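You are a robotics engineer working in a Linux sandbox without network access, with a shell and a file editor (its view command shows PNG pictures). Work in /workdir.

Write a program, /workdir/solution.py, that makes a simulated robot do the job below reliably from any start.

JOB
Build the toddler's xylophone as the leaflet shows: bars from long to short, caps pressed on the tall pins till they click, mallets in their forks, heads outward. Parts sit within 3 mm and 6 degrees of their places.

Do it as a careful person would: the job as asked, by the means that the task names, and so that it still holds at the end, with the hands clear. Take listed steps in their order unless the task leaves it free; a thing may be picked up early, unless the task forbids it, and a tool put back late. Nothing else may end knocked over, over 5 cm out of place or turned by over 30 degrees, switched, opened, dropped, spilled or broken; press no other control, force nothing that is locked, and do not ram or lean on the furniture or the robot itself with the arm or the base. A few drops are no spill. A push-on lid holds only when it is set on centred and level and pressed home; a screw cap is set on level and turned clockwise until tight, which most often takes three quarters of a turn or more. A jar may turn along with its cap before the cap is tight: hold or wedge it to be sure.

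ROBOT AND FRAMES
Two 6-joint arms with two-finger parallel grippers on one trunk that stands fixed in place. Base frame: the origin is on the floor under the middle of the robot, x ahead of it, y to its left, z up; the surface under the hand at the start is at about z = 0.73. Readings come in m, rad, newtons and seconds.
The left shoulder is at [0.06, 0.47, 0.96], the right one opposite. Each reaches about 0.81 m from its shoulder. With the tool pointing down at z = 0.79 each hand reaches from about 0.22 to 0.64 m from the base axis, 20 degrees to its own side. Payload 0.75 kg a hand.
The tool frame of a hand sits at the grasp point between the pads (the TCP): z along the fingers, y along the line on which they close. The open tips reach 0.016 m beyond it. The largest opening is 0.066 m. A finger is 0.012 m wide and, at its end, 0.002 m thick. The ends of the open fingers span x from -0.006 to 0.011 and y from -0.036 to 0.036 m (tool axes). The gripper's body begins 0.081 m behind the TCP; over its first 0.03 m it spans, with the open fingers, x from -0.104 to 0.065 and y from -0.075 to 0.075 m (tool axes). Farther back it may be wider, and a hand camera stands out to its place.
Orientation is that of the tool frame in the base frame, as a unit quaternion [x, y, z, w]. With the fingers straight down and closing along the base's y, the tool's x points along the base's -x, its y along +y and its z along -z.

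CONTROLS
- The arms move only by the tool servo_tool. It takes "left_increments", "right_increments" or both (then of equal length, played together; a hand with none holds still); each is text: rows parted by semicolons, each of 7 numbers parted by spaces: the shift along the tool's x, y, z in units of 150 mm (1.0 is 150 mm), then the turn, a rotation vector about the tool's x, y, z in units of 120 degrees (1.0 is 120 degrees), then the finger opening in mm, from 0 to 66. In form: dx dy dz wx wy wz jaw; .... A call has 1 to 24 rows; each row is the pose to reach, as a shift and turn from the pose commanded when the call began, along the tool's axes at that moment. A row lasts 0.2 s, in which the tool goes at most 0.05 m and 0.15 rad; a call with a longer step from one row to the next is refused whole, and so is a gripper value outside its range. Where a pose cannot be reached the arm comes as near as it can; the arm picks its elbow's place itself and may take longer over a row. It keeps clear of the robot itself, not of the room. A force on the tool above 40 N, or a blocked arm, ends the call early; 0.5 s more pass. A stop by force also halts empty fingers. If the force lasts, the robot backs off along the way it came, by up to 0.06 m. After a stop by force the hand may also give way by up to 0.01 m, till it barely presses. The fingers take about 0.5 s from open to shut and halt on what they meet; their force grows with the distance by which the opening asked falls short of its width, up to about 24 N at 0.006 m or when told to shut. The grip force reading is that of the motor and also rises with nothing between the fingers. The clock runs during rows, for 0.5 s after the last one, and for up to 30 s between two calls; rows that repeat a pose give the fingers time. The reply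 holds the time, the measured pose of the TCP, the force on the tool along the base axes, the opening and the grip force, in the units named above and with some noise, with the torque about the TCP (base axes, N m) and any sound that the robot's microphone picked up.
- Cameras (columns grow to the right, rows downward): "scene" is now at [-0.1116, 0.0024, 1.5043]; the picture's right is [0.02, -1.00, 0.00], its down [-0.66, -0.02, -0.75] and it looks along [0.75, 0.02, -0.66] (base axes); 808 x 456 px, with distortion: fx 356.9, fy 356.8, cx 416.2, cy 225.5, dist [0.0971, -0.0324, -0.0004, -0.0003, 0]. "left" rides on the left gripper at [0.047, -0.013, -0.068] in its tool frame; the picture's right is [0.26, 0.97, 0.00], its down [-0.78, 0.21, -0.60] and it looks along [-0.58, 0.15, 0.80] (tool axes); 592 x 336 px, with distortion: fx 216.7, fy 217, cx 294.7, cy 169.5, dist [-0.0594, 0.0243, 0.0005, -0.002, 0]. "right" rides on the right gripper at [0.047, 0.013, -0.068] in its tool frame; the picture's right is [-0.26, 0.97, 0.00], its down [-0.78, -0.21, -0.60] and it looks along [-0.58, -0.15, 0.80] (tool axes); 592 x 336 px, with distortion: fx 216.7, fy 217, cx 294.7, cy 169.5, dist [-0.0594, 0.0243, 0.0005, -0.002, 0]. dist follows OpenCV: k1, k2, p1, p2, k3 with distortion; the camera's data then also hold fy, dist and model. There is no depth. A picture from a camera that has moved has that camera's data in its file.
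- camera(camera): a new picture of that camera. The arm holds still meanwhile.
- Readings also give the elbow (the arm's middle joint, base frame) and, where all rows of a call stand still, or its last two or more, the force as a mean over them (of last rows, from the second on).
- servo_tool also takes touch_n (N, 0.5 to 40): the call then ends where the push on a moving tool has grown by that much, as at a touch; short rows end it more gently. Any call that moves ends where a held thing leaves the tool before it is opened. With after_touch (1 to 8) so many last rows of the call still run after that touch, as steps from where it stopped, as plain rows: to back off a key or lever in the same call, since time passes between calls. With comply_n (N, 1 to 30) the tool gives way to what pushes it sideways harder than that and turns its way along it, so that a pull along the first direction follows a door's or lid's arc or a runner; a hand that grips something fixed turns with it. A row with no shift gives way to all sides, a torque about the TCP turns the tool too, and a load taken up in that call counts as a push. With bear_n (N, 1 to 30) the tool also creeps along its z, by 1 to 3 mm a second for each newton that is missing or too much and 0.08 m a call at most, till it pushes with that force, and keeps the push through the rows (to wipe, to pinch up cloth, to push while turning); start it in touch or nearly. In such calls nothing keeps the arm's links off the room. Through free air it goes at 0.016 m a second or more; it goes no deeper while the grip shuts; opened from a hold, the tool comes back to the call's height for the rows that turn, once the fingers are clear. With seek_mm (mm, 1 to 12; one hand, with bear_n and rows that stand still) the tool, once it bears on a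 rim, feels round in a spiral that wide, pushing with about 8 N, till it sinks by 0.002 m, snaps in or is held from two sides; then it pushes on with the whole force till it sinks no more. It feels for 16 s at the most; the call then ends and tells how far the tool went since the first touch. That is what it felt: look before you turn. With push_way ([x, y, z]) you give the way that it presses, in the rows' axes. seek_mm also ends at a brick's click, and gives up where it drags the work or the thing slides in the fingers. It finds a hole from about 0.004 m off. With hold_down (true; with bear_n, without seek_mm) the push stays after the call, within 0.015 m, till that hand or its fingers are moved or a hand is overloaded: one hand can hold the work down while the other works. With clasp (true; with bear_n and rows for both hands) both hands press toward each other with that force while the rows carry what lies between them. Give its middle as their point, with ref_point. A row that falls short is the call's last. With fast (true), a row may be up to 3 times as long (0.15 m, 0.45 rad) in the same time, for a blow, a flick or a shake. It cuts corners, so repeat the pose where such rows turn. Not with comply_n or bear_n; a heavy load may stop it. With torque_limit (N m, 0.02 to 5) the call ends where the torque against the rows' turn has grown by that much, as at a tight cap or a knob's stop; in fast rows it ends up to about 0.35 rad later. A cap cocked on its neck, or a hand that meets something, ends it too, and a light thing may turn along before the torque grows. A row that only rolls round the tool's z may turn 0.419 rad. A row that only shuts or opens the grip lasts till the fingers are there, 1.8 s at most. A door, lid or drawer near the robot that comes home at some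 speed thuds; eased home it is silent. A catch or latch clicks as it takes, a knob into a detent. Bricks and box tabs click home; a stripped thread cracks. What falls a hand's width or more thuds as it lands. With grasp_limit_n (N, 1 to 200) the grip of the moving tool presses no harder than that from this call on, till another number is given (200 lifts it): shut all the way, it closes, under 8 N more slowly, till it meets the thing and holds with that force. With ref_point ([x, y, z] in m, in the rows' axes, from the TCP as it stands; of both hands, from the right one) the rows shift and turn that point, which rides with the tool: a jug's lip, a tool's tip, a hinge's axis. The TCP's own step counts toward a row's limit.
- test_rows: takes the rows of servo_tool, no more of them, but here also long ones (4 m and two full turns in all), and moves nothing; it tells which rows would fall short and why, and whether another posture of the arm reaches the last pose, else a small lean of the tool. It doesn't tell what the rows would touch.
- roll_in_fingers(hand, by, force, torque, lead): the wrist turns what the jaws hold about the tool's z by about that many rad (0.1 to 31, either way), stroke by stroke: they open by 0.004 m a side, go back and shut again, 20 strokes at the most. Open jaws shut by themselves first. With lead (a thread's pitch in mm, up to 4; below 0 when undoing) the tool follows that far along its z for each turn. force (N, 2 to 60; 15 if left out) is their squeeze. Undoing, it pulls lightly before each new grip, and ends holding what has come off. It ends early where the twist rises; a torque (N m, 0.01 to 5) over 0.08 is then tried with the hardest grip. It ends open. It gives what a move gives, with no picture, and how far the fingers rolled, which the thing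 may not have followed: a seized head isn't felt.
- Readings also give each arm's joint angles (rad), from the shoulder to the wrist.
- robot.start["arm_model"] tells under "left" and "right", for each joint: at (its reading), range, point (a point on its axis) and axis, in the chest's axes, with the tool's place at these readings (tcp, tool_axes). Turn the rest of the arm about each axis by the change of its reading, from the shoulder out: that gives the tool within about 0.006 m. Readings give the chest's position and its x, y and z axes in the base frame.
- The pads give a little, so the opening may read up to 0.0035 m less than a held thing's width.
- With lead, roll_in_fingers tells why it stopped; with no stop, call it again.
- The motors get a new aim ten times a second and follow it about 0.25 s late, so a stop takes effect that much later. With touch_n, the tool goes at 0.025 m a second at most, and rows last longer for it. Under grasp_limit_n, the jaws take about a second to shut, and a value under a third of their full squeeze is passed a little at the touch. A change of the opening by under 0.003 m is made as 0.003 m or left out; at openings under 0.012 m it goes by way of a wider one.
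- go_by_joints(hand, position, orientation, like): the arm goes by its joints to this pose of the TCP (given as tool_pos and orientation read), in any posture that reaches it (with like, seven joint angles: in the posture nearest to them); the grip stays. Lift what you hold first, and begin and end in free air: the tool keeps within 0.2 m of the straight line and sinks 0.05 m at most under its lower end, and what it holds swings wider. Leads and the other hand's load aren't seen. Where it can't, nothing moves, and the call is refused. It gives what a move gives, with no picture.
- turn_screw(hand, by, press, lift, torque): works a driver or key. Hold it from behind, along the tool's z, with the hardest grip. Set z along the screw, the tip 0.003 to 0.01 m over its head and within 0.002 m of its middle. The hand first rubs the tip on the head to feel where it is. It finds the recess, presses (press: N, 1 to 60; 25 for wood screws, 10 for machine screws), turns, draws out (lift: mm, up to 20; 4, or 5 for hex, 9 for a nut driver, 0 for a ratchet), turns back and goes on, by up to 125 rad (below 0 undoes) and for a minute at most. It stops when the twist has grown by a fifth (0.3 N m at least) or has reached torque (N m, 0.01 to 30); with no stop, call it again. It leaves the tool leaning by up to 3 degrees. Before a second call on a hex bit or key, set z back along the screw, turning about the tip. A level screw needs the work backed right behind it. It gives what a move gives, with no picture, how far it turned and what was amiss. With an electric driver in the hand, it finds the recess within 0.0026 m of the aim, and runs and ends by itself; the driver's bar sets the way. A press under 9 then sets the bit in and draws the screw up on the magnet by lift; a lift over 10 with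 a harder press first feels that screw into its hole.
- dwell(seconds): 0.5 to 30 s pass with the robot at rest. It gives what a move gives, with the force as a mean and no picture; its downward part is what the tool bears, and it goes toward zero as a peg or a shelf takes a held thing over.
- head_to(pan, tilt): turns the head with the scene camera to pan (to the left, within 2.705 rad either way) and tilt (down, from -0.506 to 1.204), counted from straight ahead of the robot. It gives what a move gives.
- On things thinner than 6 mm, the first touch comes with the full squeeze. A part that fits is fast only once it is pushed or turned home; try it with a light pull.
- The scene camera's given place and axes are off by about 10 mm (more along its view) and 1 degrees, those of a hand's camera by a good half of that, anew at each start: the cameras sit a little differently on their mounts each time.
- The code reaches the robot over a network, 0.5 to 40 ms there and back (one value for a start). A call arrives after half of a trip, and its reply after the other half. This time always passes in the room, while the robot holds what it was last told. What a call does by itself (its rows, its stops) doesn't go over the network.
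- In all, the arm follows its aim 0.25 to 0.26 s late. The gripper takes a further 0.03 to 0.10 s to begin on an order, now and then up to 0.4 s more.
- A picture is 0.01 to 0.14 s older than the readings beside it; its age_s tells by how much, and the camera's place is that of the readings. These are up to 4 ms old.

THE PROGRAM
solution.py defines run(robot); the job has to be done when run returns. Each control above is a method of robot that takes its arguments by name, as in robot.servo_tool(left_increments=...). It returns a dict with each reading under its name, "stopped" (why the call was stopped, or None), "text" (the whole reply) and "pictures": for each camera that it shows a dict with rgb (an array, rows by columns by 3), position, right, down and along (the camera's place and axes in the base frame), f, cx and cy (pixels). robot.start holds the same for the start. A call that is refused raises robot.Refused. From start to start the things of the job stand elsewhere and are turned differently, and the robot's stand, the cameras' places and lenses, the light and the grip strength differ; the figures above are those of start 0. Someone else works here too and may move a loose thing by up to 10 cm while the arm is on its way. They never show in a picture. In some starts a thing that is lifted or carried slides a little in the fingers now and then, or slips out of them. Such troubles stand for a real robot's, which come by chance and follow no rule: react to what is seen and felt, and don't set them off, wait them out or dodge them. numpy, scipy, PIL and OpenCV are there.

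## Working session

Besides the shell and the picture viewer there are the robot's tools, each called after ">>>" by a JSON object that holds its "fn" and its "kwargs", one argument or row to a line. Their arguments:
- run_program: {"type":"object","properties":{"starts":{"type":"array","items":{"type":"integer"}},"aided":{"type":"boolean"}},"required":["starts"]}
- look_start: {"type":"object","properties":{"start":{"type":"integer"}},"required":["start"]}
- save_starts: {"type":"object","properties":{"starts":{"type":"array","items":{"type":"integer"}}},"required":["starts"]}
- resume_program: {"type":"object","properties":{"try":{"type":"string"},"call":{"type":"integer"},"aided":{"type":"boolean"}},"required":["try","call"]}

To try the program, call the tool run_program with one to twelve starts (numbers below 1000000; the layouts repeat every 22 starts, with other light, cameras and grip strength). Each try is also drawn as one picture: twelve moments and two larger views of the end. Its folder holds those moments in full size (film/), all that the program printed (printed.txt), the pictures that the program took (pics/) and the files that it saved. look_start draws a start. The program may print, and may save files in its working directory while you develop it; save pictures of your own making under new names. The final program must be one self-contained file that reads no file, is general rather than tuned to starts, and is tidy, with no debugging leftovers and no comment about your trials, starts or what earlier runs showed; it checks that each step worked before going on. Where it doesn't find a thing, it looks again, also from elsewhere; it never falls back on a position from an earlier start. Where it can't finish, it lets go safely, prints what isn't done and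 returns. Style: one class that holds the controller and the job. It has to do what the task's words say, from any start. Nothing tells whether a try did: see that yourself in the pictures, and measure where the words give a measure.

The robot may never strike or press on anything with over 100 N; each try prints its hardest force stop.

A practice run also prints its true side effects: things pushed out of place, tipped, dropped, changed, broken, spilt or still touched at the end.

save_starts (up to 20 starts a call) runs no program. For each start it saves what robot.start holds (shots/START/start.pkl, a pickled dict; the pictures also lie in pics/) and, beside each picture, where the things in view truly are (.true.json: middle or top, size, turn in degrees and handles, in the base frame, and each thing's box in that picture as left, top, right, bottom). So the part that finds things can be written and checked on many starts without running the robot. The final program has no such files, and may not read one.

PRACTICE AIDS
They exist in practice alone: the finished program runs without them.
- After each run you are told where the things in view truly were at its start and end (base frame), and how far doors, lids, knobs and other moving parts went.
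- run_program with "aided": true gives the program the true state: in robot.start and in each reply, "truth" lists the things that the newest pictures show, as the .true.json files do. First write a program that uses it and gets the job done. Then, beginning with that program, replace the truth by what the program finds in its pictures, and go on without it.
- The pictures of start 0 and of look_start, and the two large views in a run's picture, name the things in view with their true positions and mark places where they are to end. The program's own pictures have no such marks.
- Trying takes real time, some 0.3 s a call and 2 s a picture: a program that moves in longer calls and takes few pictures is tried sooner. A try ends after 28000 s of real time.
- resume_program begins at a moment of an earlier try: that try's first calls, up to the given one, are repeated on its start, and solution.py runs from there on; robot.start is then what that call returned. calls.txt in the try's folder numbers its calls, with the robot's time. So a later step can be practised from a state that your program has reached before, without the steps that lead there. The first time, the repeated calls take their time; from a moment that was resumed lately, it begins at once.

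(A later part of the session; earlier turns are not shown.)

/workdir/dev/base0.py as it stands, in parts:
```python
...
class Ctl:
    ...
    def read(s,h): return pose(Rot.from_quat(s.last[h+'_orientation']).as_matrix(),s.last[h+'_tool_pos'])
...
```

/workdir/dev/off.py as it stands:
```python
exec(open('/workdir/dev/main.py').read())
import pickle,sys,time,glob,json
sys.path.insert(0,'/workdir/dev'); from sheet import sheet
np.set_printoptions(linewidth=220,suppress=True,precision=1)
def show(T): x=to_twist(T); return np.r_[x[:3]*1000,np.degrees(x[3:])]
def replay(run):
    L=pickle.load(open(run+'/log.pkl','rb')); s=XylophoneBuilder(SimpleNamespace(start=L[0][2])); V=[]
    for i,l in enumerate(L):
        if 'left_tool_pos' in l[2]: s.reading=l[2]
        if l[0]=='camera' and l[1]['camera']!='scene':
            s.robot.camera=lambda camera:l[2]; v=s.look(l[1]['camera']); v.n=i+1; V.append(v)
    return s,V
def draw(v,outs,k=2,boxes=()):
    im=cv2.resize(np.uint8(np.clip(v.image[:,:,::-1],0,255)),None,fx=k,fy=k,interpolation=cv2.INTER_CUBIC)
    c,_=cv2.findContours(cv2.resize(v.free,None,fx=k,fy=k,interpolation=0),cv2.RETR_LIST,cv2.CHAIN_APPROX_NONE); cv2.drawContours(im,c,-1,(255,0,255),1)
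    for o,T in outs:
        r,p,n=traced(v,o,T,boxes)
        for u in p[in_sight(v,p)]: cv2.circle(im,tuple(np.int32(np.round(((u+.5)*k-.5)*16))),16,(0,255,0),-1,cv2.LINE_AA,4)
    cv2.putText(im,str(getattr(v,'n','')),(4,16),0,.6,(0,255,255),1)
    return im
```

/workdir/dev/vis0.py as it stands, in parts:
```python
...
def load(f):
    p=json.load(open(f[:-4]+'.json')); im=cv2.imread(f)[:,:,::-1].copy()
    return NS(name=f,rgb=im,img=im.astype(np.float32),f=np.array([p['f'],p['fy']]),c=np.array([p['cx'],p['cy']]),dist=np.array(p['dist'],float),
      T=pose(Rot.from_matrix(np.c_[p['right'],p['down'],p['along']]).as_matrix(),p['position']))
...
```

```bash
cd /workdir; head -120 runs/009_start0/o.txt | sed -e 's/  */ /g' -e 's/-\?0\. /0 /g'
```

```text
zero t 10.7 dc [0 0 0 0 0 0.] dq [-0.5 3.3 -6.8 -2.7 6.6 1.6] c-q [ 4.2 -16.5 4.2 10.7 -8.7 -0.4] dx [-0.2 -0.2 -0.2]
zero t 11.6 dc [0 0 0 0 0 0.] dq [ 0.7 -2.7 6.3 -0.1 -5.6 0.1] c-q [ 3.6 -13.8 -2.1 10.8 -3. -0.6] dx [-0.1 0.2 -0.3]
zero t 12.5 dc [0 0 0 0 0 0.] dq [-0.3 1.3 -1.9 0.8 2.4 0.2] c-q [ 3.9 -15.1 -0.2 9.9 -5.4 -0.8] dx [ 0 0.1 -0.2]
fast0 t 13.5 dc [14. 0 0 0 0 0.] dq [13.9 -1.1 7.7 2.6 -5.7 0.8] c-q [ 4. -14. -7.9 7.3 0.2 -1.5] dx [ 5.6 7.3 -1.6]
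fast0 t 14.4 dc [-14. 0 0 0 0 0.] dq [-5.1 0.1 -0.2 1.1 6.6 -1.4] c-q [ -4.9 -14.1 -7.7 6.2 -6.4 -0.1] dx [-2.5 -1.3 -0.2]
fast0 t 15.3 dc [14. 0 0 0 0 0.] dq [ 2. 0.6 -0.4 -0.5 -1.2 1.8] c-q [ 7.1 -14.7 -7.3 6.7 -5.1 -1.9] dx [ 0.9 0.7 -0.2]
fast0 t 16.3 dc [-14. 0 0 0 0 0.] dq [-1.2 0.3 -0.3 1.4 2.3 -1.1] c-q [ -5.7 -15. -7. 5.4 -7.5 -0.8] dx [-0.5 -0.1 -0.1]
fast0 t 17.2 dc [14. 0 0 0 0 0.] dq [ 2.2 0.6 -0.2 -0.5 -1.6 1.9] c-q [ 6.1 -15.6 -6.7 5.9 -5.9 -2.7] dx [ 1. 0.8 -0.3]
fast0 t 18.1 dc [-14. 0 0 0 0 0.] dq [-2.1 0.2 2.2 0.2 1.1 -0.4] c-q [ -5.9 -15.8 -9. 5.7 -7. -2.3] dx [-1.3 -0.4 -1. ]
slow0 t 21.1 dc [14. 0 0 0 0 0.] dq [ 1.6 2.4 -2.2 4.3 -7.8 -0.7] c-q [ 6.5 -18.3 -6.8 1.4 0.9 -1.6] dx [ 1.9 -0.5 0 ]
slow0 t 23.8 dc [-14. 0 0 0 0 0.] dq [-2.8 -0.1 1.5 -2.9 3.5 -5. ] c-q [ -4.7 -18.2 -8.3 4.3 -2.7 3.4] dx [-2. -0.7 -0.9]
slow0 t 26.5 dc [14. 0 0 0 0 0.] dq [ 0.5 0.7 3. 5.5 -0.7 3.1] c-q [ 8.8 -18.8 -11.3 -1.2 -1.9 0.3] dx [ 0.4 1.1 -1. ]
slow0 t 29.3 dc [-14. 0 0 0 0 0.] dq [ 0 -1.3 3.4 -3.2 -4.4 -0.4] c-q [ -5.2 -17.6 -14.7 2. 2.4 0.7] dx [-0.5 -0.5 -0.5]
slow0 t 32.0 dc [14. 0 0 0 0 0.] dq [ 3.8 1.8 -0.8 -2. 5.3 1.9] c-q [ 5. -19.3 -13.9 4. -2.8 -1.2] dx [ 1. 2.7 -1.3]
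slow0 t 34.7 dc [-14. 0 0 0 0 0.] dq [-3.8 -0.6 -0.6 2.4 0.3 -4.5] c-q [ -5.2 -18.8 -13.3 1.6 -3.1 3.3] dx [-1.2 -1.8 0.8]
joint0 t 35.5 dc [14. 0 0 0 0 0.] dq [ 1.7 0.6 -0.4 0.2 -9.1 3. ] c-q [ 7. -19.4 -12.9 1.4 6. 0.3] dx [ 1.4 -0.8 0.2]
joint0 t 36.2 dc [-14. 0 0 0 0 0.] dq [-0.7 -0.3 -4.4 -1. 14.4 -0.8] c-q [ -6.3 -19.1 -8.5 2.4 -8.5 1.2] dx [-0.7 1.4 1. ]
joint0 t 37.0 dc [14. 0 0 0 0 0.] dq [ 0.6 -0.2 -0.9 -2. -10.7 2.7] c-q [ 7.2 -18.9 -7.5 4.4 2.3 -1.5] dx [ 0.9 -2. 0.8]
joint0 t 37.7 dc [-14. 0 0 0 0 0.] dq [ 0 0.6 0.3 1.8 6.4 -3.3] c-q [ -6.9 -19.5 -7.8 2.6 -4.2 1.8] dx [-0.3 1.4 -0.6]
joint0 t 38.5 dc [14. 0 0 0 0 0.] dq [-0.2 -0.6 1.4 -3.5 3. 2.1] c-q [ 7.4 -18.9 -9.3 6.1 -7.2 -0.4] dx [-0.9 0.4 -0.6]
joint0 t 39.2 dc [-14. 0 0 0 0 0.] dq [-0.3 0.2 0 2.8 -5.9 -1.3] c-q [ -6.4 -19.1 -9.3 3.3 -1.3 1. ] dx [ 0.6 -1. 0.4]
touch0 t 40.5 dc [14. 0 0 0 0 0.] dq [ 0.4 -0.6 2.8 -1.6 -1.8 2.1] c-q [ 7.3 -18.5 -12.1 4.9 0.5 -1.1] dx [-0.3 0.2 -0.7]
touch0 t 41.6 dc [-14. 0 0 0 0 0.] dq [-3.2 1.8 3.1 6.1 -1.3 -7.8] c-q [ -3.5 -20.3 -15.2 -1.1 1.8 6.7] dx [-1.2 -0.7 -1.7]
touch0 t 42.7 dc [14. 0 0 0 0 0.] dq [ 3.3 -1.9 3.2 0.7 -5.4 1. ] c-q [ 7.2 -18.4 -18.4 -1.8 7.2 5.7] dx [1.5 1.1 0.4]
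touch0 t 43.8 dc [-14. 0 0 0 0 0.] dq [-2.3 2.2 -6.8 -4. 15.2 3.4] c-q [ -4.5 -20.6 -11.5 2.2 -8. 2.3] dx [-1.6 0.3 0 ]
fast1 t 44.8 dc [ 0 30 0 0 0 0.] dq [ -0.7 11.6 9.5 2.5 -19.3 -5. ] c-q [ -3.8 -2.1 -21. -0.3 11.2 7.3] dx [-1.1 -0.9 -9.8]
fast1 t 45.7 dc [ 0 -30 0 0 0 0.] dq [-0.9 -0.2 -0.1 -3. 10.2 3.8] c-q [ -2.9 -32. -21. 2.7 1. 3.5] dx [-1.4 1.2 -0.6]
fast1 t 46.6 dc [ 0 30 0 0 0 0.] dq [-0.3 5.4 -0.2 0.8 -2.1 -0.5] c-q [ -2.6 -7.3 -20.8 2. 3.1 4. ] dx [-0.3 0 -3.2]
fast1 t 47.6 dc [ 0 -30 0 0 0 0.] dq [-0.8 1.7 -2.4 1.9 5.9 2.3] c-q [ -1.7 -39. -18.4 0.1 -2.7 1.7] dx [-0.3 0.5 -0.3]
fast1 t 48.5 dc [ 0 30 0 0 0 0.] dq [ 0.3 2.7 -4. -1.5 4. 0.5] c-q [ -2. -11.7 -14.4 1.5 -6.7 1.2] dx [ 0.1 0.3 -0.6]
fast1 t 49.4 dc [ 0 -30 0 0 0 0.] dq [ -0.2 -0.9 -14.7 -6.7 7.4 7.2] c-q [ -1.8 -40.8 0.3 8.3 -14.1 -6. ] dx [ 1. -2. 4.9]
slow1 t 52.1 dc [ 0 30 0 0 0 0.] dq [ -0.2 0.8 6.9 8.5 -11.7 -5.6] c-q [ -1.7 -11.6 -6.6 -0.3 -2.4 -0.4] dx [ 0.6 -0.3 -1.7]
slow1 t 54.9 dc [ 0 -30 0 0 0 0.] dq [ 0.2 1. -5.7 -6. 10.1 5.3] c-q [ -1.9 -42.6 -0.9 5.7 -12.5 -5.6] dx [-0.5 0.6 0.4]
slow1 t 57.6 dc [ 0 30 0 0 0 0.] dq [ -0.4 -1.6 6. 1.3 -17.8 -7.6] c-q [ -1.5 -11. -6.9 4.4 5.2 1.9] dx [ 0.4 -2.4 -0.2]
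slow1 t 60.3 dc [ 0 -30 0 0 0 0.] dq [-0.5 -0.5 -2.3 1.6 7.2 3.8] c-q [ -1. -40.5 -4.6 2.8 -1.9 -1.8] dx [-0.1 0.7 1. ]
slow1 t 63.1 dc [ 0 30 0 0 0 0.] dq [ 0.3 6.2 0.1 -3.5 8.2 0.7] c-q [ -1.3 -16.7 -4.7 6.3 -10.1 -2.5] dx [-1.4 2. -4.7]
slow1 t 65.8 dc [ 0 -30 0 0 0 0.] dq [-0.2 -3.9 -2.4 1.3 -3.2 2. ] c-q [ -1.1 -42.8 -2.4 5. -6.9 -4.5] dx [ 1. -1.4 3.6]
joint1 t 66.6 dc [ 0 30 0 0 0 0.] dq [ 0.4 -1.5 2.7 1.6 -7.9 -3.1] c-q [ -1.5 -11.3 -5. 3.4 1.1 -1.4] dx [ 0.6 -0.8 0.5]
joint1 t 67.3 dc [ 0 -30 0 0 0 0.] dq [-0.3 1.4 -2.6 -4.1 8.2 0.2] c-q [ -1.1 -42.7 -2.4 7.5 -7.1 -1.6] dx [-0.9 0.7 -0.7]
joint1 t 68.1 dc [ 0 30 0 0 0 0.] dq [ -0.1 -0.7 3. -1.5 -10.7 0.9] c-q [ -1.1 -12. -5.5 9. 3.6 -2.5] dx [ 0.1 -1.6 -0.3]
joint1 t 68.8 dc [ 0 -30 0 0 0 0.] dq [-0.4 -0.4 2.2 9. 4.1 -3.9] c-q [ -0.6 -41.6 -7.6 0 -0.5 1.4] dx [0.3 1.5 0.1]
joint1 t 69.6 dc [ 0 30 0 0 0 0.] dq [ 0 -1.4 5.1 2.4 -7.5 -4.4] c-q [ -0.6 -10.3 -12.7 -2.4 7. 5.8] dx [ 0.1 -0.4 -0.4]
joint1 t 70.4 dc [ 0 -30 0 0 0 0.] dq [-0.2 2.3 -4.6 -7.3 12. 3.4] c-q [ -0.5 -42.5 -8.1 4.9 -4.9 2.4] dx [-1.2 1. -1. ]
touch1 t 71.9 dc [ 0 30 0 0 0 0.] dq [-0.4 -2.2 7.6 8.1 -9.2 -6.4] c-q [ -0.1 -10.3 -15.8 -3.3 4.2 8.8] dx [ 0.4 -0.1 -0.2]
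touch1 t 73.4 dc [ 0 -30 0 0 0 0.] dq [ 0.5 -4.9 0.1 -8. 2.4 4.2] c-q [ -0.6 -35.4 -15.9 4.8 1.9 4.6] dx [-0.5 -0.3 2.3]
touch1 t 74.9 dc [ 0 30 0 0 0 0.] dq [-0.3 6.1 -3.7 -0.2 6.3 3.2] c-q [ -0.4 -11.5 -12.2 5. -4.5 1.3] dx [-0.5 0.9 -2.9]
touch1 t 76.5 dc [ 0 -30 0 0 0 0.] dq [ 0.3 0.3 -4.7 -3. 6. 4.7] c-q [ -0.7 -41.8 -7.5 8. -10.5 -3.4] dx [0.1 0.2 1. ]
small0 t 77.4 dc [2. 0 0 0 0 0.] dq [ 0.6 -1. 0.6 -1.3 -1.7 0.8] c-q [ 0.7 -40.7 -8. 9.3 -8.8 -4.2] dx [ 0.2 -0.1 0.4]
small0 t 78.3 dc [2. 0 0 0 0 0.] dq [-0.9 1.8 -4.8 1.1 2.2 0 ] c-q [ 3.7 -42.5 -3.3 8.2 -10.9 -4.2] dx [ 0.2 -0.7 0.6]
small0 t 79.3 dc [2. 0 0 0 0 0.] dq [ 1.2 -1.6 1.8 -1.5 -3.1 3.1] c-q [ 4.4 -40.9 -5.1 9.7 -7.9 -7.3] dx [0.4 0.1 0.4]
small0 t 80.2 dc [2. 0 0 0 0 0.] dq [ 2.8 -2. 3.3 1.9 -3.5 0.5] c-q [ 3.6 -38.9 -8.4 7.9 -4.4 -7.8] dx [1.3 1.3 0.4]
small0 t 81.1 dc [2. 0 0 0 0 0.] dq [ 0.7 1.5 -5. -1.4 7.3 2.4] c-q [ 4.9 -40.4 -3.3 9.3 -11.7 -10.2] dx [0.3 0.8 0.4]
small0 t 82.1 dc [2. 0 0 0 0 0.] dq [ 0.9 -0.5 -4.6 -2.9 2.6 2.2] c-q [ 6.1 -39.9 1.3 12.2 -14.3 -12.5] dx [ 0.6 -0.2 1.6]
small0 t 83.0 dc [2. 0 0 0 0 0.] dq [ 1.3 -1.2 2.4 2.2 -3.8 -3.3] c-q [ 6.8 -38.7 -1.1 10 -10.5 -9.2] dx [0.8 0.4 0.3]
small0 t 83.9 dc [2. 0 0 0 0 0.] dq [-0.1 0.6 -2.1 2.5 2.2 -0.2] c-q [ 8.8 -39.3 1. 7.5 -12.6 -9. ] dx [0.4 0.2 0.5]
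small0 t 84.8 dc [2. 0 0 0 0 0.] dq [ 5.6 -0.5 -0.1 -0.9 -0.9 -0.4] c-q [ 5.2 -38.8 1.1 8.4 -11.7 -8.6] dx [2.4 2.5 0.3]
small0 t 85.8 dc [2. 0 0 0 0 0.] dq [ 0.1 -0.4 0.8 2.2 -1.3 -1.4] c-q [ 7.1 -38.4 0.3 6.2 -10.5 -7.2] dx [0.3 0.1 0.2]
small0 t 86.7 dc [2. 0 0 0 0 0.] dq [ 2. 0.2 -1. 1.5 -0.7 -0.8] c-q [ 7.1 -38.6 1.3 4.7 -9.8 -6.3] dx [1.2 0.8 0.4]
small0 t 87.6 dc [2. 0 0 0 0 0.] dq [ 2.1 -2.2 4.7 2.5 -5.4 -3.5] c-q [ 7. -36.4 -3.5 2.2 -4.4 -2.8] dx [1. 0.9 0.2]
small0 t 88.6 dc [-2. 0 0 0 0 0.] dq [ 0.4 0 -0.7 -0.4 0.4 0.9] c-q [ 4.6 -36.4 -2.8 2.6 -4.7 -3.7] dx [0.2 0.1 0.2]
small0 t 89.5 dc [-2. 0 0 0 0 0.] dq [ 0.2 -0.9 1.4 0.1 -0.6 -0.2] c-q [ 2.4 -35.5 -4.2 2.4 -4.2 -3.5] dx [0 0.2 0.1]
small0 t 90.4 dc [-2. 0 0 0 0 0.] dq [ 0.1 1.8 -4.6 -1.9 5.4 1.3] c-q [ 0.3 -37.3 0.4 4.4 -9.6 -4.8] dx [0 0.2 0.1]
small0 t 91.4 dc [-2. 0 0 0 0 0.] dq [ 0.4 0.5 -2.5 -5. -4. -2.2] c-q [ -2. -37.8 2.9 9.4 -5.6 -2.6] dx [ 0.2 -1.3 0.3]
small0 t 92.3 dc [-2. 0 0 0 0 0.] dq [ 0.3 -2.1 3.7 -0.7 -3.8 1.2] c-q [ -4.3 -35.7 -0.8 10.2 -1.7 -3.8] dx [-0.1 -0.1 0.1]
small0 t 93.2 dc [-2. 0 0 0 0 0.] dq [-0.5 0.2 -0.3 1.4 2.7 -2.4] c-q [ -5.9 -35.9 -0.5 8.8 -4.4 -1.4] dx [-0.2 0.3 0 ]
small0 t 94.2 dc [-2. 0 0 0 0 0.] dq [-2.2 -0.4 0.8 0.7 5.1 -1. ] c-q [ -5.7 -35.5 -1.3 8.1 -9.5 -0.3] dx [-1.3 0 -0.2]
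small0 t 95.1 dc [-2. 0 0 0 0 0.] dq [-4.4 0.7 -1. 2.6 0.7 -1.1] c-q [ -3.3 -36.2 -0.3 5.4 -10.2 0.8] dx [-1.5 -2. 0.1]
small0 t 96.0 dc [-2. 0 0 0 0 0.] dq [ -1.2 -0.6 7.3 3.3 -10.5 -3.6] c-q [ -4.1 -35.6 -7.6 2.1 0.3 4.4] dx [-0.5 -1. -1.5]
small0 t 97.0 dc [-2. 0 0 0 0 0.] dq [-1. -0.4 0.6 0.5 6.6 0.7] c-q [ -5. -35.2 -8.2 1.6 -6.4 3.6] dx [-0.9 0.8 -0.2]
small0 t 97.9 dc [-2. 0 0 0 0 0.] dq [-0.8 0.8 -2.6 -1.6 4.5 1.8] c-q [ -6.2 -36. -5.6 3.3 -10.8 1.8] dx [-0.5 -0.1 0.1]
small0 t 98.8 dc [-2. 0 0 0 0 0.] dq [-3.5 -1.2 1.6 -0.6 -6.1 1.1] c-q [ -4.7 -34.8 -7.3 3.9 -4.7 0.7] dx [-1.3 -2.7 0.4]
small1 t 99.8 dc [0 4. 0 0 0 0.] dq [ 0.2 -0.3 2.3 0.7 -8. 3.3] c-q [ -4.9 -30.5 -9.5 3.2 3.3 -2.6] dx [ 0.4 -0.9 -0.2]
small1 t 100.7 dc [0 4. 0 0 0 0.] dq [-0.8 -1.8 3.9 2.4 1. -4.3] c-q [ -4.1 -24.7 -13.4 0.8 2.2 1.7] dx [-0.6 0.5 -0.1]
small1 t 101.6 dc [0 4. 0 0 0 0.] dq [ 0.1 -0.4 0.3 -7. -1.5 3. ] c-q [ -4.2 -20.3 -13.6 7.8 3.7 -1.3] dx [-0.7 -0.7 -0.4]
small1 t 102.5 dc [0 4. 0 0 0 0.] dq [-0.2 0.8 -1.5 -0.2 0.7 0.3] c-q [ -4. -17.1 -12.1 8. 3. -1.6] dx [ 0 -0.2 0 ]
small1 t 103.5 dc [0 4. 0 0 0 0.] dq [ 0.2 0.1 -0.5 -0.2 9.3 1.2] c-q [ -4.2 -13.1 -11.6 8.2 -6.3 -2.7] dx [-0.5 1.7 -0.3]
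small1 t 104.4 dc [0 4. 0 0 0 0.] dq [ 0.4 2.7 -0.8 -0.4 -2.1 1.5] c-q [ -4.6 -11.9 -10.8 8.6 -4.2 -4.3] dx [ 0.2 -0.1 -1.4]
small1 t 105.3 dc [0 4. 0 0 0 0.] dq [-0.5 1.4 -1.4 4.6 -8.4 -3.2] c-q [-4.1 -9.3 -9.4 3.9 4.2 -1.1] dx [ 1. -1.6 0.4]
small1 t 106.3 dc [0 4. 0 0 0 0.] dq [0 11.2 -0.3 -0.3 8.2 -2.3] c-q [ -4.1 -16.5 -9.1 4.3 -4.1 1.2] dx [-1.5 2.5 -7.5]
small1 t 107.2 dc [0 4. 0 0 0 0.] dq [-0.6 0 0.9 2.3 -1.7 -0.4] c-q [ -3.5 -12.5 -9.9 1.9 -2.3 1.6] dx [ 0 -0.3 0 ]
small1 t 108.1 dc [0 4. 0 0 0 0.] dq [ 0.2 1.5 -2.8 -1. -5.9 1.4] c-q [ -3.7 -10 -7.1 2.9 3.5 0.2] dx [ 0.7 -1.4 0.2]
small1 t 109.1 dc [0 4. 0 0 0 0.] dq [ 0.3 4.7 1.8 -1.5 2.3 0.1] c-q [ -4. -10.7 -8.9 4.5 1.2 0.2] dx [-0.9 1.3 -3.9]
small1 t 110.0 dc [0 4. 0 0 0 0.] dq [-0.8 5.6 -4.9 -2.7 4.6 3.8] c-q [ -3.2 -12.3 -4. 7.2 -3.4 -3.6] dx [-0.7 -0.1 -2.3]
small1 t 110.9 dc [ 0 -4. 0 0 0 0.] dq [-0.3 -1.2 4.6 1.1 -3.1 -0.6] c-q [ -2.9 -15.1 -8.6 6. -0.2 -3.1] dx [-0.4 0.1 -0.6]
small1 t 112.1 dc [ 0 -4. 0 0 0 0.] dq [ 0.3 -0.2 0.1 -1.2 2.5 1.7] c-q [ -3.2 -18.8 -8.7 7.3 -2.7 -4.7] dx [-0.2 0.5 -0.1]
small1 t 113.0 dc [ 0 -4. 0 0 0 0.] dq [ 0.3 -0.2 1.8 1.6 0.2 -0.9] c-q [ -3.4 -22.7 -10.5 5.7 -3. -3.9] dx [ 0 0.6 -0.4]
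small1 t 113.9 dc [ 0 -4. 0 0 0 0.] dq [ 0.1 0.2 -1.4 -2.3 3.7 2.6] c-q [ -3.5 -26.9 -9. 8. -6.7 -6.5] dx [-0.3 0.3 0 ]
small1 t 114.8 dc [ 0 -4. 0 0 0 0.] dq [-0.7 -0.5 0.8 7.2 -7.3 -4.3] c-q [ -2.8 -30.4 -9.8 0.9 0.6 -2.2] dx [ 1. -1.1 1. ]
small1 t 115.8 dc [ 0 -4. 0 0 0 0.] dq [-0.4 1.3 -3.3 -2.7 7.5 1.6] c-q [ -2.4 -35.7 -6.5 3.5 -6.9 -3.8] dx [-0.6 0.5 -0.2]
small1 t 116.7 dc [ 0 -4. 0 0 0 0.] dq [ 0.7 -1.7 1.3 -1.3 -1.8 0.9] c-q [ -3.1 -37.9 -7.8 4.9 -5.1 -4.7] dx [ 0.2 0 0.6]
small1 t 117.6 dc [ 0 -4. 0 0 0 0.] dq [-1. -0.2 -4.1 1.2 4.4 -3.3] c-q [ -2.1 -41.8 -3.7 3.7 -9.5 -1.4] dx [ 0.1 -0.4 1.5]
small1 t 118.6 dc [ 0 -4. 0 0 0 0.] dq [ 0.5 -1.1 0.6 -3.6 -5.6 2.8] c-q [ -2.6 -44.7 -4.3 7.3 -3.9 -4.1] dx [ 0.2 -1. 0.4]
small1 t 119.5 dc [ 0 -4. 0 0 0 0.] dq [-0.1 0.6 -4. 2.7 4. -1.4] c-q [ -2.6 -49.3 -0.3 4.5 -7.9 -2.8] dx [0.6 0.2 1.1]
small1 t 120.4 dc [ 0 -4. 0 0 0 0.] dq [-0.3 -5.3 5.4 3.6 -2.7 -4.9] c-q [ -2.3 -48. -5.7 0.9 -5.2 2.2] dx [0.1 0.1 1.9]
small1 t 121.4 dc [ 0 -4. 0 0 0 0.] dq [ 0.5 -3.1 -8.2 -4.5 3.4 4.5] c-q [ -2.8 -48.9 2.5 5.5 -8.6 -2.4] dx [ 1. -1.3 4.4]
small2 t 122.3 dc [0 0 4. 0 0 0.] dq [-0.3 -6.3 3.8 -0.6 2.8 -0.7] c-q [ -2.4 -42.6 2.6 6.1 -11.4 -1.7] dx [-0.5 0.4 2.5]
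small2 t 123.2 dc [0 0 4. 0 0 0.] dq [ 0.2 -4.4 16.8 5.2 -14.5 -3.6] c-q [ -2.6 -38.2 -10.2 0.9 3.1 1.9] dx [-0.6 0.5 -2.1]
small2 t 124.2 dc [0 0 4. 0 0 0.] dq [-0.9 -0.1 0.2 -1.3 3.7 -1.3] c-q [ -1.8 -38.1 -6.3 2.2 -0.6 3.2] dx [-0.8 0.2 -0.3]
small2 t 125.1 dc [0 0 4. 0 0 0.] dq [0 -1.7 4.8 0.7 -3.7 1.9] c-q [ -1.8 -36.4 -7.1 1.5 3. 1.2] dx [-0.3 0.1 -0.4]
small2 t 126.0 dc [0 0 4. 0 0 0.] dq [ 0.5 0.6 2.1 -3.4 3.3 2.5] c-q [ -2.3 -37. -5.2 4.9 -0.3 -1.2] dx [-0.8 1.1 -1.6]
small2 t 127.0 dc [0 0 4. 0 0 0.] dq [0 0.5 8.8 2.4 -4.3 -0.8] c-q [ -2.3 -37.5 -10.1 2.4 4. -0.5] dx [-0.9 1.1 -3.1]
small2 t 127.9 dc [0 0 4. 0 0 0.] dq [-0.3 1. -0.8 1.5 7.2 -3.1] c-q [ -2. -38.5 -5.2 0.9 -3.2 2.6] dx [-0.4 1.2 -0.5]
small2 t 128.8 dc [0 0 4. 0 0 0.] dq [-0.1 -0.6 0.5 0 0.1 -0.1] c-q [ -1.8 -37.9 -1.8 0.9 -3.3 2.7] dx [-0.1 0 0.2]
small2 t 129.7 dc [0 0 4. 0 0 0.] dq [-0.2 -2.6 9.4 2.6 -1.2 -3.6] c-q [ -1.6 -35.3 -7.1 -1.7 -2.1 6.3] dx [-1. 1.4 -1.4]
small2 t 130.7 dc [0 0 4. 0 0 0.] dq [ 0.2 1.6 -4.5 -3.3 4.4 6. ] c-q [ -1.9 -36.9 1.4 1.6 -6.5 0.3] dx [0 0 0.1]
small2 t 131.6 dc [0 0 4. 0 0 0.] dq [-0.5 -1.5 12.6 2.1 -9.2 -3. ] c-q [ -1.4 -35.5 -7.3 -0.4 2.7 3.3] dx [-1.3 0.5 -3. ]
small2 t 132.5 dc [0 0 4. 0 0 0.] dq [ 0 -1.3 1.3 -0.2 4.3 1.4] c-q [ -1.4 -34.2 -4.5 -0.2 -1.6 1.9] dx [-0.4 0.9 0.2]
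small2 t 133.4 dc [ 0 0 -4. 0 0 0.] dq [0 -0.1 1.4 1.7 1.3 -2.9] c-q [ -1.4 -34.1 -9.9 -2. -2.9 4.8] dx [-0.1 0.6 -0.3]
small2 t 134.4 dc [ 0 0 -4. 0 0 0.] dq [-0.6 0.8 -7.8 -2.6 10.9 3.7] c-q [ -0.8 -34.8 -6.1 0.6 -13.8 1. ] dx [-0.1 0.1 1.6]
small2 t 135.3 dc [ 0 0 -4. 0 0 0.] dq [ 0.8 0.4 -1.8 -2.9 -12.4 3. ] c-q [ -1.6 -35.2 -8.3 3.5 -1.4 -1.9] dx [ 1.1 -2.4 0.6]
small2 t 136.2 dc [ 0 0 -4. 0 0 0.] dq [-0.5 -2.1 2.1 1.4 2.6 -2.5] c-q [ -1. -33.1 -14.4 2.2 -3.9 0.6] dx [-0.4 0.5 0.6]
small2 t 137.2 dc [ 0 0 -4. 0 0 0.] dq [ 0.3 -0.8 -2. -3. 3.5 1.4] c-q [ -1.3 -32.4 -16.4 5.2 -7.5 -0.9] dx [-0.1 0.1 0.8]
small2 t 138.1 dc [ 0 0 -4. 0 0 0.] dq [ 0.4 0.8 -3.5 -3.4 -2. 4.2] c-q [ -1.7 -33.2 -16.9 8.6 -5.4 -5.1] dx [ 0.4 -1. 0.5]
small2 t 139.0 dc [ 0 0 -4. 0 0 0.] dq [ 0.1 -1. -10.6 3.9 0.5 -0.6] c-q [ -1.8 -32.2 -10.3 4.7 -5.9 -4.4] dx [ 2.3 -1.7 4.7]
small2 t 140.0 dc [ 0 0 -4. 0 0 0.] dq [-0.3 0.6 -6.1 1.2 4.8 -2.2] c-q [ -1.5 -32.8 -8.2 3.5 -10.7 -2.2] dx [ 0.6 -0.3 1.7]
small2 t 140.9 dc [ 0 0 -4. 0 0 0.] dq [ -0.2 -1.4 2.6 1.1 -15. -1.4] c-q [ -1.3 -31.4 -14.8 2.4 4.3 -0.8] dx [ 0.8 -2.4 0.7]
small2 t 141.8 dc [ 0 0 -4. 0 0 0.] dq [-0.1 0.7 -2.4 -2.2 4.8 0.8] c-q [ -1.2 -32.2 -16.4 4.6 -0.5 -1.6] dx [-0.3 0.3 0 ]
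small2 t 142.8 dc [ 0 0 -4. 0 0 0.] dq [-0.7 0.1 -1.9 1.7 5.9 -1.4] c-q [ -0.5 -32.3 -18.5 2.9 -6.3 -0.2] dx [-0.2 0.5 0.5]
small2 t 143.7 dc [ 0 0 -4. 0 0 0.] dq [ 0.7 -1.8 -0.2 4.2 -15.3 0.8] c-q [ -1.2 -30.5 -22.3 -1.3 9. -1. ] dx [ 2. -2.4 2.3]
small4 t 144.6 dc [0 0 0 0 4. 0.] dq [-0.1 -0.6 0.4 -2.6 10.9 0.3] c-q [ -1.1 -29.9 -22.8 1.3 2.1 -1.3] dx [-1.1 1.8 -0.5]
```

```bash
cd /workdir; cat > dev/t9.py <<'E'
exec(open('/workdir/dev/off.py').read())
np.set_printoptions(precision=4)
L=pickle.load(open('runs/009_start0/log.pkl','rb'))
for i,(c,k,r,cmd,t) in enumerate(L[:24]):
    if 'left_tool_pos' not in r: continue
    print(i,c,r['right_joint angles'],r['right_orientation'],r['right_tool_pos'],r['right_elbow'])
print(L[10][2].keys())
for i,(c,k,r,cmd,t) in enumerate(L[:24]):
    if 'left_tool_pos' not in r: continue
    print(i,c,r['left_joint angles'],r['left_orientation'],r['left_tool_pos'],r['left_elbow'])
L=pickle.load(open('runs/008_start0/log.pkl','rb'))
for l in L[:12]:
    if l[0]=='camera': print({k:v for k,v in l[2]['pictures']['left'].items() if k!='rgb'}, l[2]['text'])
E
python3 dev/t9.py
```

```text
0 go_by_joints [0.686, 0.061, 0.0, 1.721, 0.0, 1.386, 0.682] [-0.001, 1.0, -0.008, -0.01] [0.3432, -0.2383, 0.993] [0.12, -0.421, 1.2559]
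1 servo_tool [0.572, -0.354, 0.0, 2.232, -0.414, 0.876, -2.286] [0.965, -0.038, 0.26, 0.012] [0.3597, -0.3499, 0.9989] [0.019, -0.4959, 1.262]
2 go_by_joints [0.572, -0.356, 0.0, 2.232, -0.415, 0.876, -2.286] [0.965, -0.038, 0.261, 0.013] [0.3598, -0.3501, 0.9989] [0.019, -0.4959, 1.262]
3 servo_tool [0.572, -0.356, 0.0, 2.234, -0.415, 0.874, -2.286] [0.965, -0.038, 0.261, 0.013] [0.3597, -0.3504, 0.9988] [0.019, -0.4959, 1.262]
4 go_by_joints [0.572, -0.356, 0.0, 2.234, -0.415, 0.874, -2.286] [0.965, -0.038, 0.261, 0.013] [0.3595, -0.3505, 0.9989] [0.019, -0.4959, 1.262]
5 servo_tool [0.572, -0.356, 0.0, 2.234, -0.415, 0.874, -2.286] [0.965, -0.038, 0.261, 0.013] [0.3594, -0.3505, 0.9989] [0.019, -0.4959, 1.262]
6 servo_tool [0.572, -0.356, 0.0, 2.234, -0.415, 0.874, -2.286] [0.965, -0.038, 0.261, 0.013] [0.3594, -0.3506, 0.9989] [0.019, -0.4959, 1.262]
7 servo_tool [0.572, -0.356, 0.0, 2.234, -0.415, 0.874, -2.286] [0.965, -0.038, 0.261, 0.013] [0.3594, -0.3507, 0.9989] [0.0188, -0.4971, 1.2621]
8 servo_tool [0.572, -0.356, 0.0, 2.234, -0.415, 0.874, -2.286] [0.965, -0.038, 0.261, 0.013] [0.3594, -0.3507, 0.9989] [0.0188, -0.4971, 1.2621]
9 servo_tool [0.572, -0.358, 0.0, 2.234, -0.415, 0.874, -2.286] [0.965, -0.038, 0.261, 0.013] [0.3594, -0.3508, 0.9989] [0.0188, -0.4971, 1.2621]
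10 servo_tool [0.572, -0.358, 0.0, 2.234, -0.415, 0.874, -2.286] [0.965, -0.038, 0.261, 0.013] [0.3594, -0.3508, 0.9989] [0.0188, -0.4971, 1.2621]
11 servo_tool [0.571, -0.358, 0.0, 2.234, -0.415, 0.874, -2.286] [0.965, -0.038, 0.261, 0.013] [0.3594, -0.3509, 0.9989] [0.0188, -0.4971, 1.2621]
12 servo_tool [0.571, -0.358, 0.0, 2.234, -0.415, 0.874, -2.286] [0.965, -0.039, 0.261, 0.013] [0.3593, -0.3509, 0.9989] [0.0188, -0.4971, 1.2621]
13 servo_tool [0.571, -0.358, 0.0, 2.236, -0.415, 0.874, -2.286] [0.965, -0.039, 0.261, 0.013] [0.3593, -0.351, 0.9989] [0.0188, -0.4971, 1.2621]
14 servo_tool [0.571, -0.358, 0.0, 2.236, -0.415, 0.874, -2.286] [0.965, -0.039, 0.261, 0.013] [0.3596, -0.3511, 0.9991] [0.0179, -0.4971, 1.2621]
15 servo_tool [0.571, -0.358, 0.0, 2.236, -0.415, 0.874, -2.286] [0.965, -0.039, 0.261, 0.013] [0.3596, -0.3512, 0.9991] [0.0179, -0.4971, 1.2621]
16 servo_tool [0.571, -0.36, 0.0, 2.236, -0.415, 0.874, -2.286] [0.965, -0.039, 0.261, 0.013] [0.3596, -0.3513, 0.9992] [0.0179, -0.4971, 1.2621]
17 servo_tool [0.571, -0.36, 0.0, 2.236, -0.415, 0.874, -2.286] [0.965, -0.039, 0.261, 0.013] [0.3596, -0.3514, 0.9992] [0.0179, -0.4971, 1.2621]
18 servo_tool [0.571, -0.36, 0.0, 2.236, -0.415, 0.874, -2.286] [0.965, -0.039, 0.261, 0.013] [0.3596, -0.3515, 0.9993] [0.0179, -0.4971, 1.2621]
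19 servo_tool [0.569, -0.36, 0.0, 2.236, -0.415, 0.874, -2.286] [0.964, -0.039, 0.262, 0.013] [0.3596, -0.3516, 0.9993] [0.0179, -0.4971, 1.2621]
20 go_by_joints [0.569, -0.36, 0.0, 2.236, -0.415, 0.874, -2.286] [0.964, -0.039, 0.262, 0.013] [0.3596, -0.3516, 0.9993] [0.0179, -0.4971, 1.2621]
21 go_by_joints [0.569, -0.36, 0.0, 2.236, -0.415, 0.874, -2.286] [0.964, -0.039, 0.262, 0.013] [0.3596, -0.3516, 0.9994] [0.0179, -0.4971, 1.2621]
22 go_by_joints [0.569, -0.36, 0.0, 2.236, -0.415, 0.874, -2.286] [0.964, -0.039, 0.262, 0.013] [0.3596, -0.3516, 0.9994] [0.0179, -0.4971, 1.2621]
23 go_by_joints [0.569, -0.36, 0.0, 2.236, -0.415, 0.874, -2.286] [0.964, -0.039, 0.262, 0.013] [0.3596, -0.3516, 0.9992] [0.0179, -0.4971, 1.2621]
dict_keys(['stopped', 'text', 'clock', 'left_tool_pos', 'left_orientation', 'left_contact_force', 'left_torque', 'left_grip_width', 'left_gripper_force', 'left_joint angles', 'left_elbow', 'right_tool_pos', 'right_orientation', 'right_contact_force', 'right_torque', 'right_grip_width', 'right_gripper_force', 'right_joint angles', 'right_elbow', "left joints allow a turn about the tool's z of", 'chest position', 'chest axes', 'head pan, tilt', 'pictures'])
0 go_by_joints [0.969, 0.616, 0.0, 0.78, 0.002, 1.766, 0.963] [0.003, 1.0, 0.008, -0.006] [0.3504, 0.0469, 1.0231] [0.1861, 0.287, 1.171]
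1 servo_tool [0.969, 0.614, 0.0, 0.782, 0.002, 1.766, 0.963] [0.003, 1.0, 0.009, -0.007] [0.3503, 0.0472, 1.0229] [0.1861, 0.287, 1.171]
2 go_by_joints [0.969, 0.623, 0.0, 0.782, 0.002, 1.773, 0.963] [0.003, 1.0, 0.014, -0.011] [0.3497, 0.0477, 1.0187] [0.1872, 0.286, 1.1689]
3 servo_tool [0.867, 0.953, 0.0, 0.866, -0.611, 0.958, -2.014] [0.946, -0.003, 0.323, -0.003] [0.5506, 0.036, 0.8535] [0.2399, 0.2569, 1.085]
4 go_by_joints [0.867, 0.953, 0.0, 0.866, -0.611, 0.958, -2.014] [0.946, -0.003, 0.323, -0.003] [0.5506, 0.0361, 0.853] [0.2399, 0.2569, 1.085]
5 servo_tool [0.867, 0.953, 0.0, 0.866, -0.611, 0.958, -2.014] [0.947, -0.002, 0.322, -0.004] [0.5504, 0.0359, 0.8528] [0.2399, 0.2569, 1.085]
6 servo_tool [0.867, 0.955, 0.0, 0.867, -0.611, 0.958, -2.014] [0.947, -0.003, 0.322, -0.003] [0.5503, 0.0361, 0.8525] [0.2399, 0.2569, 1.085]
7 servo_tool [0.867, 0.955, 0.0, 0.867, -0.611, 0.958, -2.014] [0.947, -0.003, 0.322, -0.004] [0.5503, 0.0362, 0.8523] [0.2409, 0.2571, 1.0851]
8 servo_tool [0.855, 0.955, 0.0, 0.873, -0.614, 0.953, -2.014] [0.947, 0.001, 0.322, -0.007] [0.5559, 0.0435, 0.8507] [0.243, 0.259, 1.0849]
9 servo_tool [0.859, 0.955, 0.0, 0.873, -0.616, 0.96, -2.014] [0.947, 0.0, 0.321, -0.009] [0.5534, 0.0422, 0.8505] [0.242, 0.2591, 1.0851]
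10 servo_tool [0.857, 0.955, 0.0, 0.874, -0.616, 0.958, -2.014] [0.947, 0.0, 0.321, -0.009] [0.5543, 0.0429, 0.8503] [0.243, 0.2589, 1.085]
11 servo_tool [0.859, 0.955, 0.0, 0.873, -0.616, 0.96, -2.014] [0.947, 0.0, 0.321, -0.01] [0.5538, 0.0428, 0.8502] [0.243, 0.2589, 1.085]
12 servo_tool [0.857, 0.955, 0.0, 0.874, -0.614, 0.958, -2.018] [0.947, 0.0, 0.321, -0.01] [0.5548, 0.0436, 0.8499] [0.243, 0.2589, 1.085]
13 servo_tool [0.859, 0.958, 0.0, 0.869, -0.613, 0.965, -2.018] [0.947, -0.001, 0.32, -0.011] [0.5535, 0.0432, 0.8489] [0.243, 0.2579, 1.0839]
14 servo_tool [0.857, 0.958, 0.0, 0.873, -0.62, 0.953, -2.016] [0.946, -0.002, 0.323, -0.009] [0.5554, 0.0427, 0.8489] [0.2429, 0.2589, 1.0838]
15 servo_tool [0.859, 0.958, 0.0, 0.873, -0.616, 0.958, -2.012] [0.947, 0.0, 0.321, -0.009] [0.5534, 0.042, 0.848] [0.2429, 0.2581, 1.084]
16 servo_tool [0.859, 0.958, 0.0, 0.876, -0.621, 0.955, -2.014] [0.947, -0.003, 0.322, -0.012] [0.5538, 0.0431, 0.847] [0.2429, 0.2581, 1.084]
17 servo_tool [0.859, 0.958, 0.0, 0.876, -0.616, 0.953, -2.016] [0.947, -0.003, 0.321, -0.01] [0.5533, 0.0426, 0.8465] [0.2429, 0.2581, 1.084]
18 servo_tool [0.855, 0.958, 0.0, 0.88, -0.614, 0.956, -2.016] [0.948, -0.001, 0.319, -0.013] [0.5543, 0.0453, 0.8452] [0.244, 0.259, 1.0841]
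19 servo_tool [0.859, 0.958, 0.0, 0.878, -0.618, 0.958, -2.012] [0.947, -0.001, 0.32, -0.012] [0.5531, 0.0435, 0.846] [0.2429, 0.2582, 1.0843]
20 go_by_joints [0.857, 0.958, 0.0, 0.878, -0.618, 0.948, -2.016] [0.947, -0.003, 0.322, -0.009] [0.5545, 0.0427, 0.8462] [0.243, 0.2592, 1.084]
21 go_by_joints [0.857, 0.96, 0.0, 0.873, -0.616, 0.963, -2.016] [0.947, 0.0, 0.32, -0.013] [0.5538, 0.0441, 0.8472] [0.243, 0.2581, 1.084]
22 go_by_joints [0.857, 0.958, 0.0, 0.873, -0.618, 0.951, -2.016] [0.947, -0.002, 0.322, -0.008] [0.5547, 0.0421, 0.848] [0.243, 0.2581, 1.084]
23 go_by_joints [0.857, 0.96, 0.0, 0.873, -0.616, 0.958, -2.016] [0.947, 0.0, 0.321, -0.011] [0.5544, 0.0435, 0.8474] [0.2429, 0.2579, 1.0831]
{'position': array([0.5006, 0.094 , 1.0186]), 'right': array([ 0.2051, -0.9685,  0.1412]), 'down': array([-0.9787, -0.2033,  0.0268]), 'along': array([ 0.0026, -0.1436, -0.9896]), 'f': 216.7, 'cx': 294.7, 'cy': 169.5, 'fy': 217.0, 'dist': array([-0.0594,  0.0243,  0.0005, -0.002 ,  0.    ]), 'model': 'radial', 'age_s': 0.049} taken
{'position': array([0.5302, 0.0824, 0.939 ]), 'right': array([ 0.2056, -0.9681,  0.143 ]), 'down': array([-0.9786, -0.2043,  0.024 ]), 'along': array([ 0.006 , -0.1448, -0.9895]), 'f': 216.7, 'cx': 294.7, 'cy': 169.5, 'fy': 217.0, 'dist': array([-0.0594,  0.0243,  0.0005, -0.002 ,  0.    ]), 'model': 'radial', 'age_s': 0.034} taken
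{'position': array([0.4321, 0.1126, 0.9577]), 'right': array([ 0.0791, -0.9772,  0.197 ]), 'down': array([-0.9707, -0.1205, -0.2081]), 'along': array([ 0.227 , -0.1747, -0.958 ]), 'f': 216.7, 'cx': 294.7, 'cy': 169.5, 'fy': 217.0, 'dist': array([-0.0594,  0.0243,  0.0005, -0.002 ,  0.    ]), 'model': 'radial', 'age_s': 0.03} taken
{'position': array([0.5345, 0.1463, 0.9645]), 'right': array([-0.006 , -0.9977,  0.0682]), 'down': array([-0.9231,  0.0318,  0.3832]), 'along': array([-0.3845, -0.0606, -0.9211]), 'f': 216.7, 'cx': 294.7, 'cy': 169.5, 'fy': 217.0, 'dist': array([-0.0594,  0.0243,  0.0005, -0.002 ,  0.    ]), 'model': 'radial', 'age_s': 0.04} taken
```

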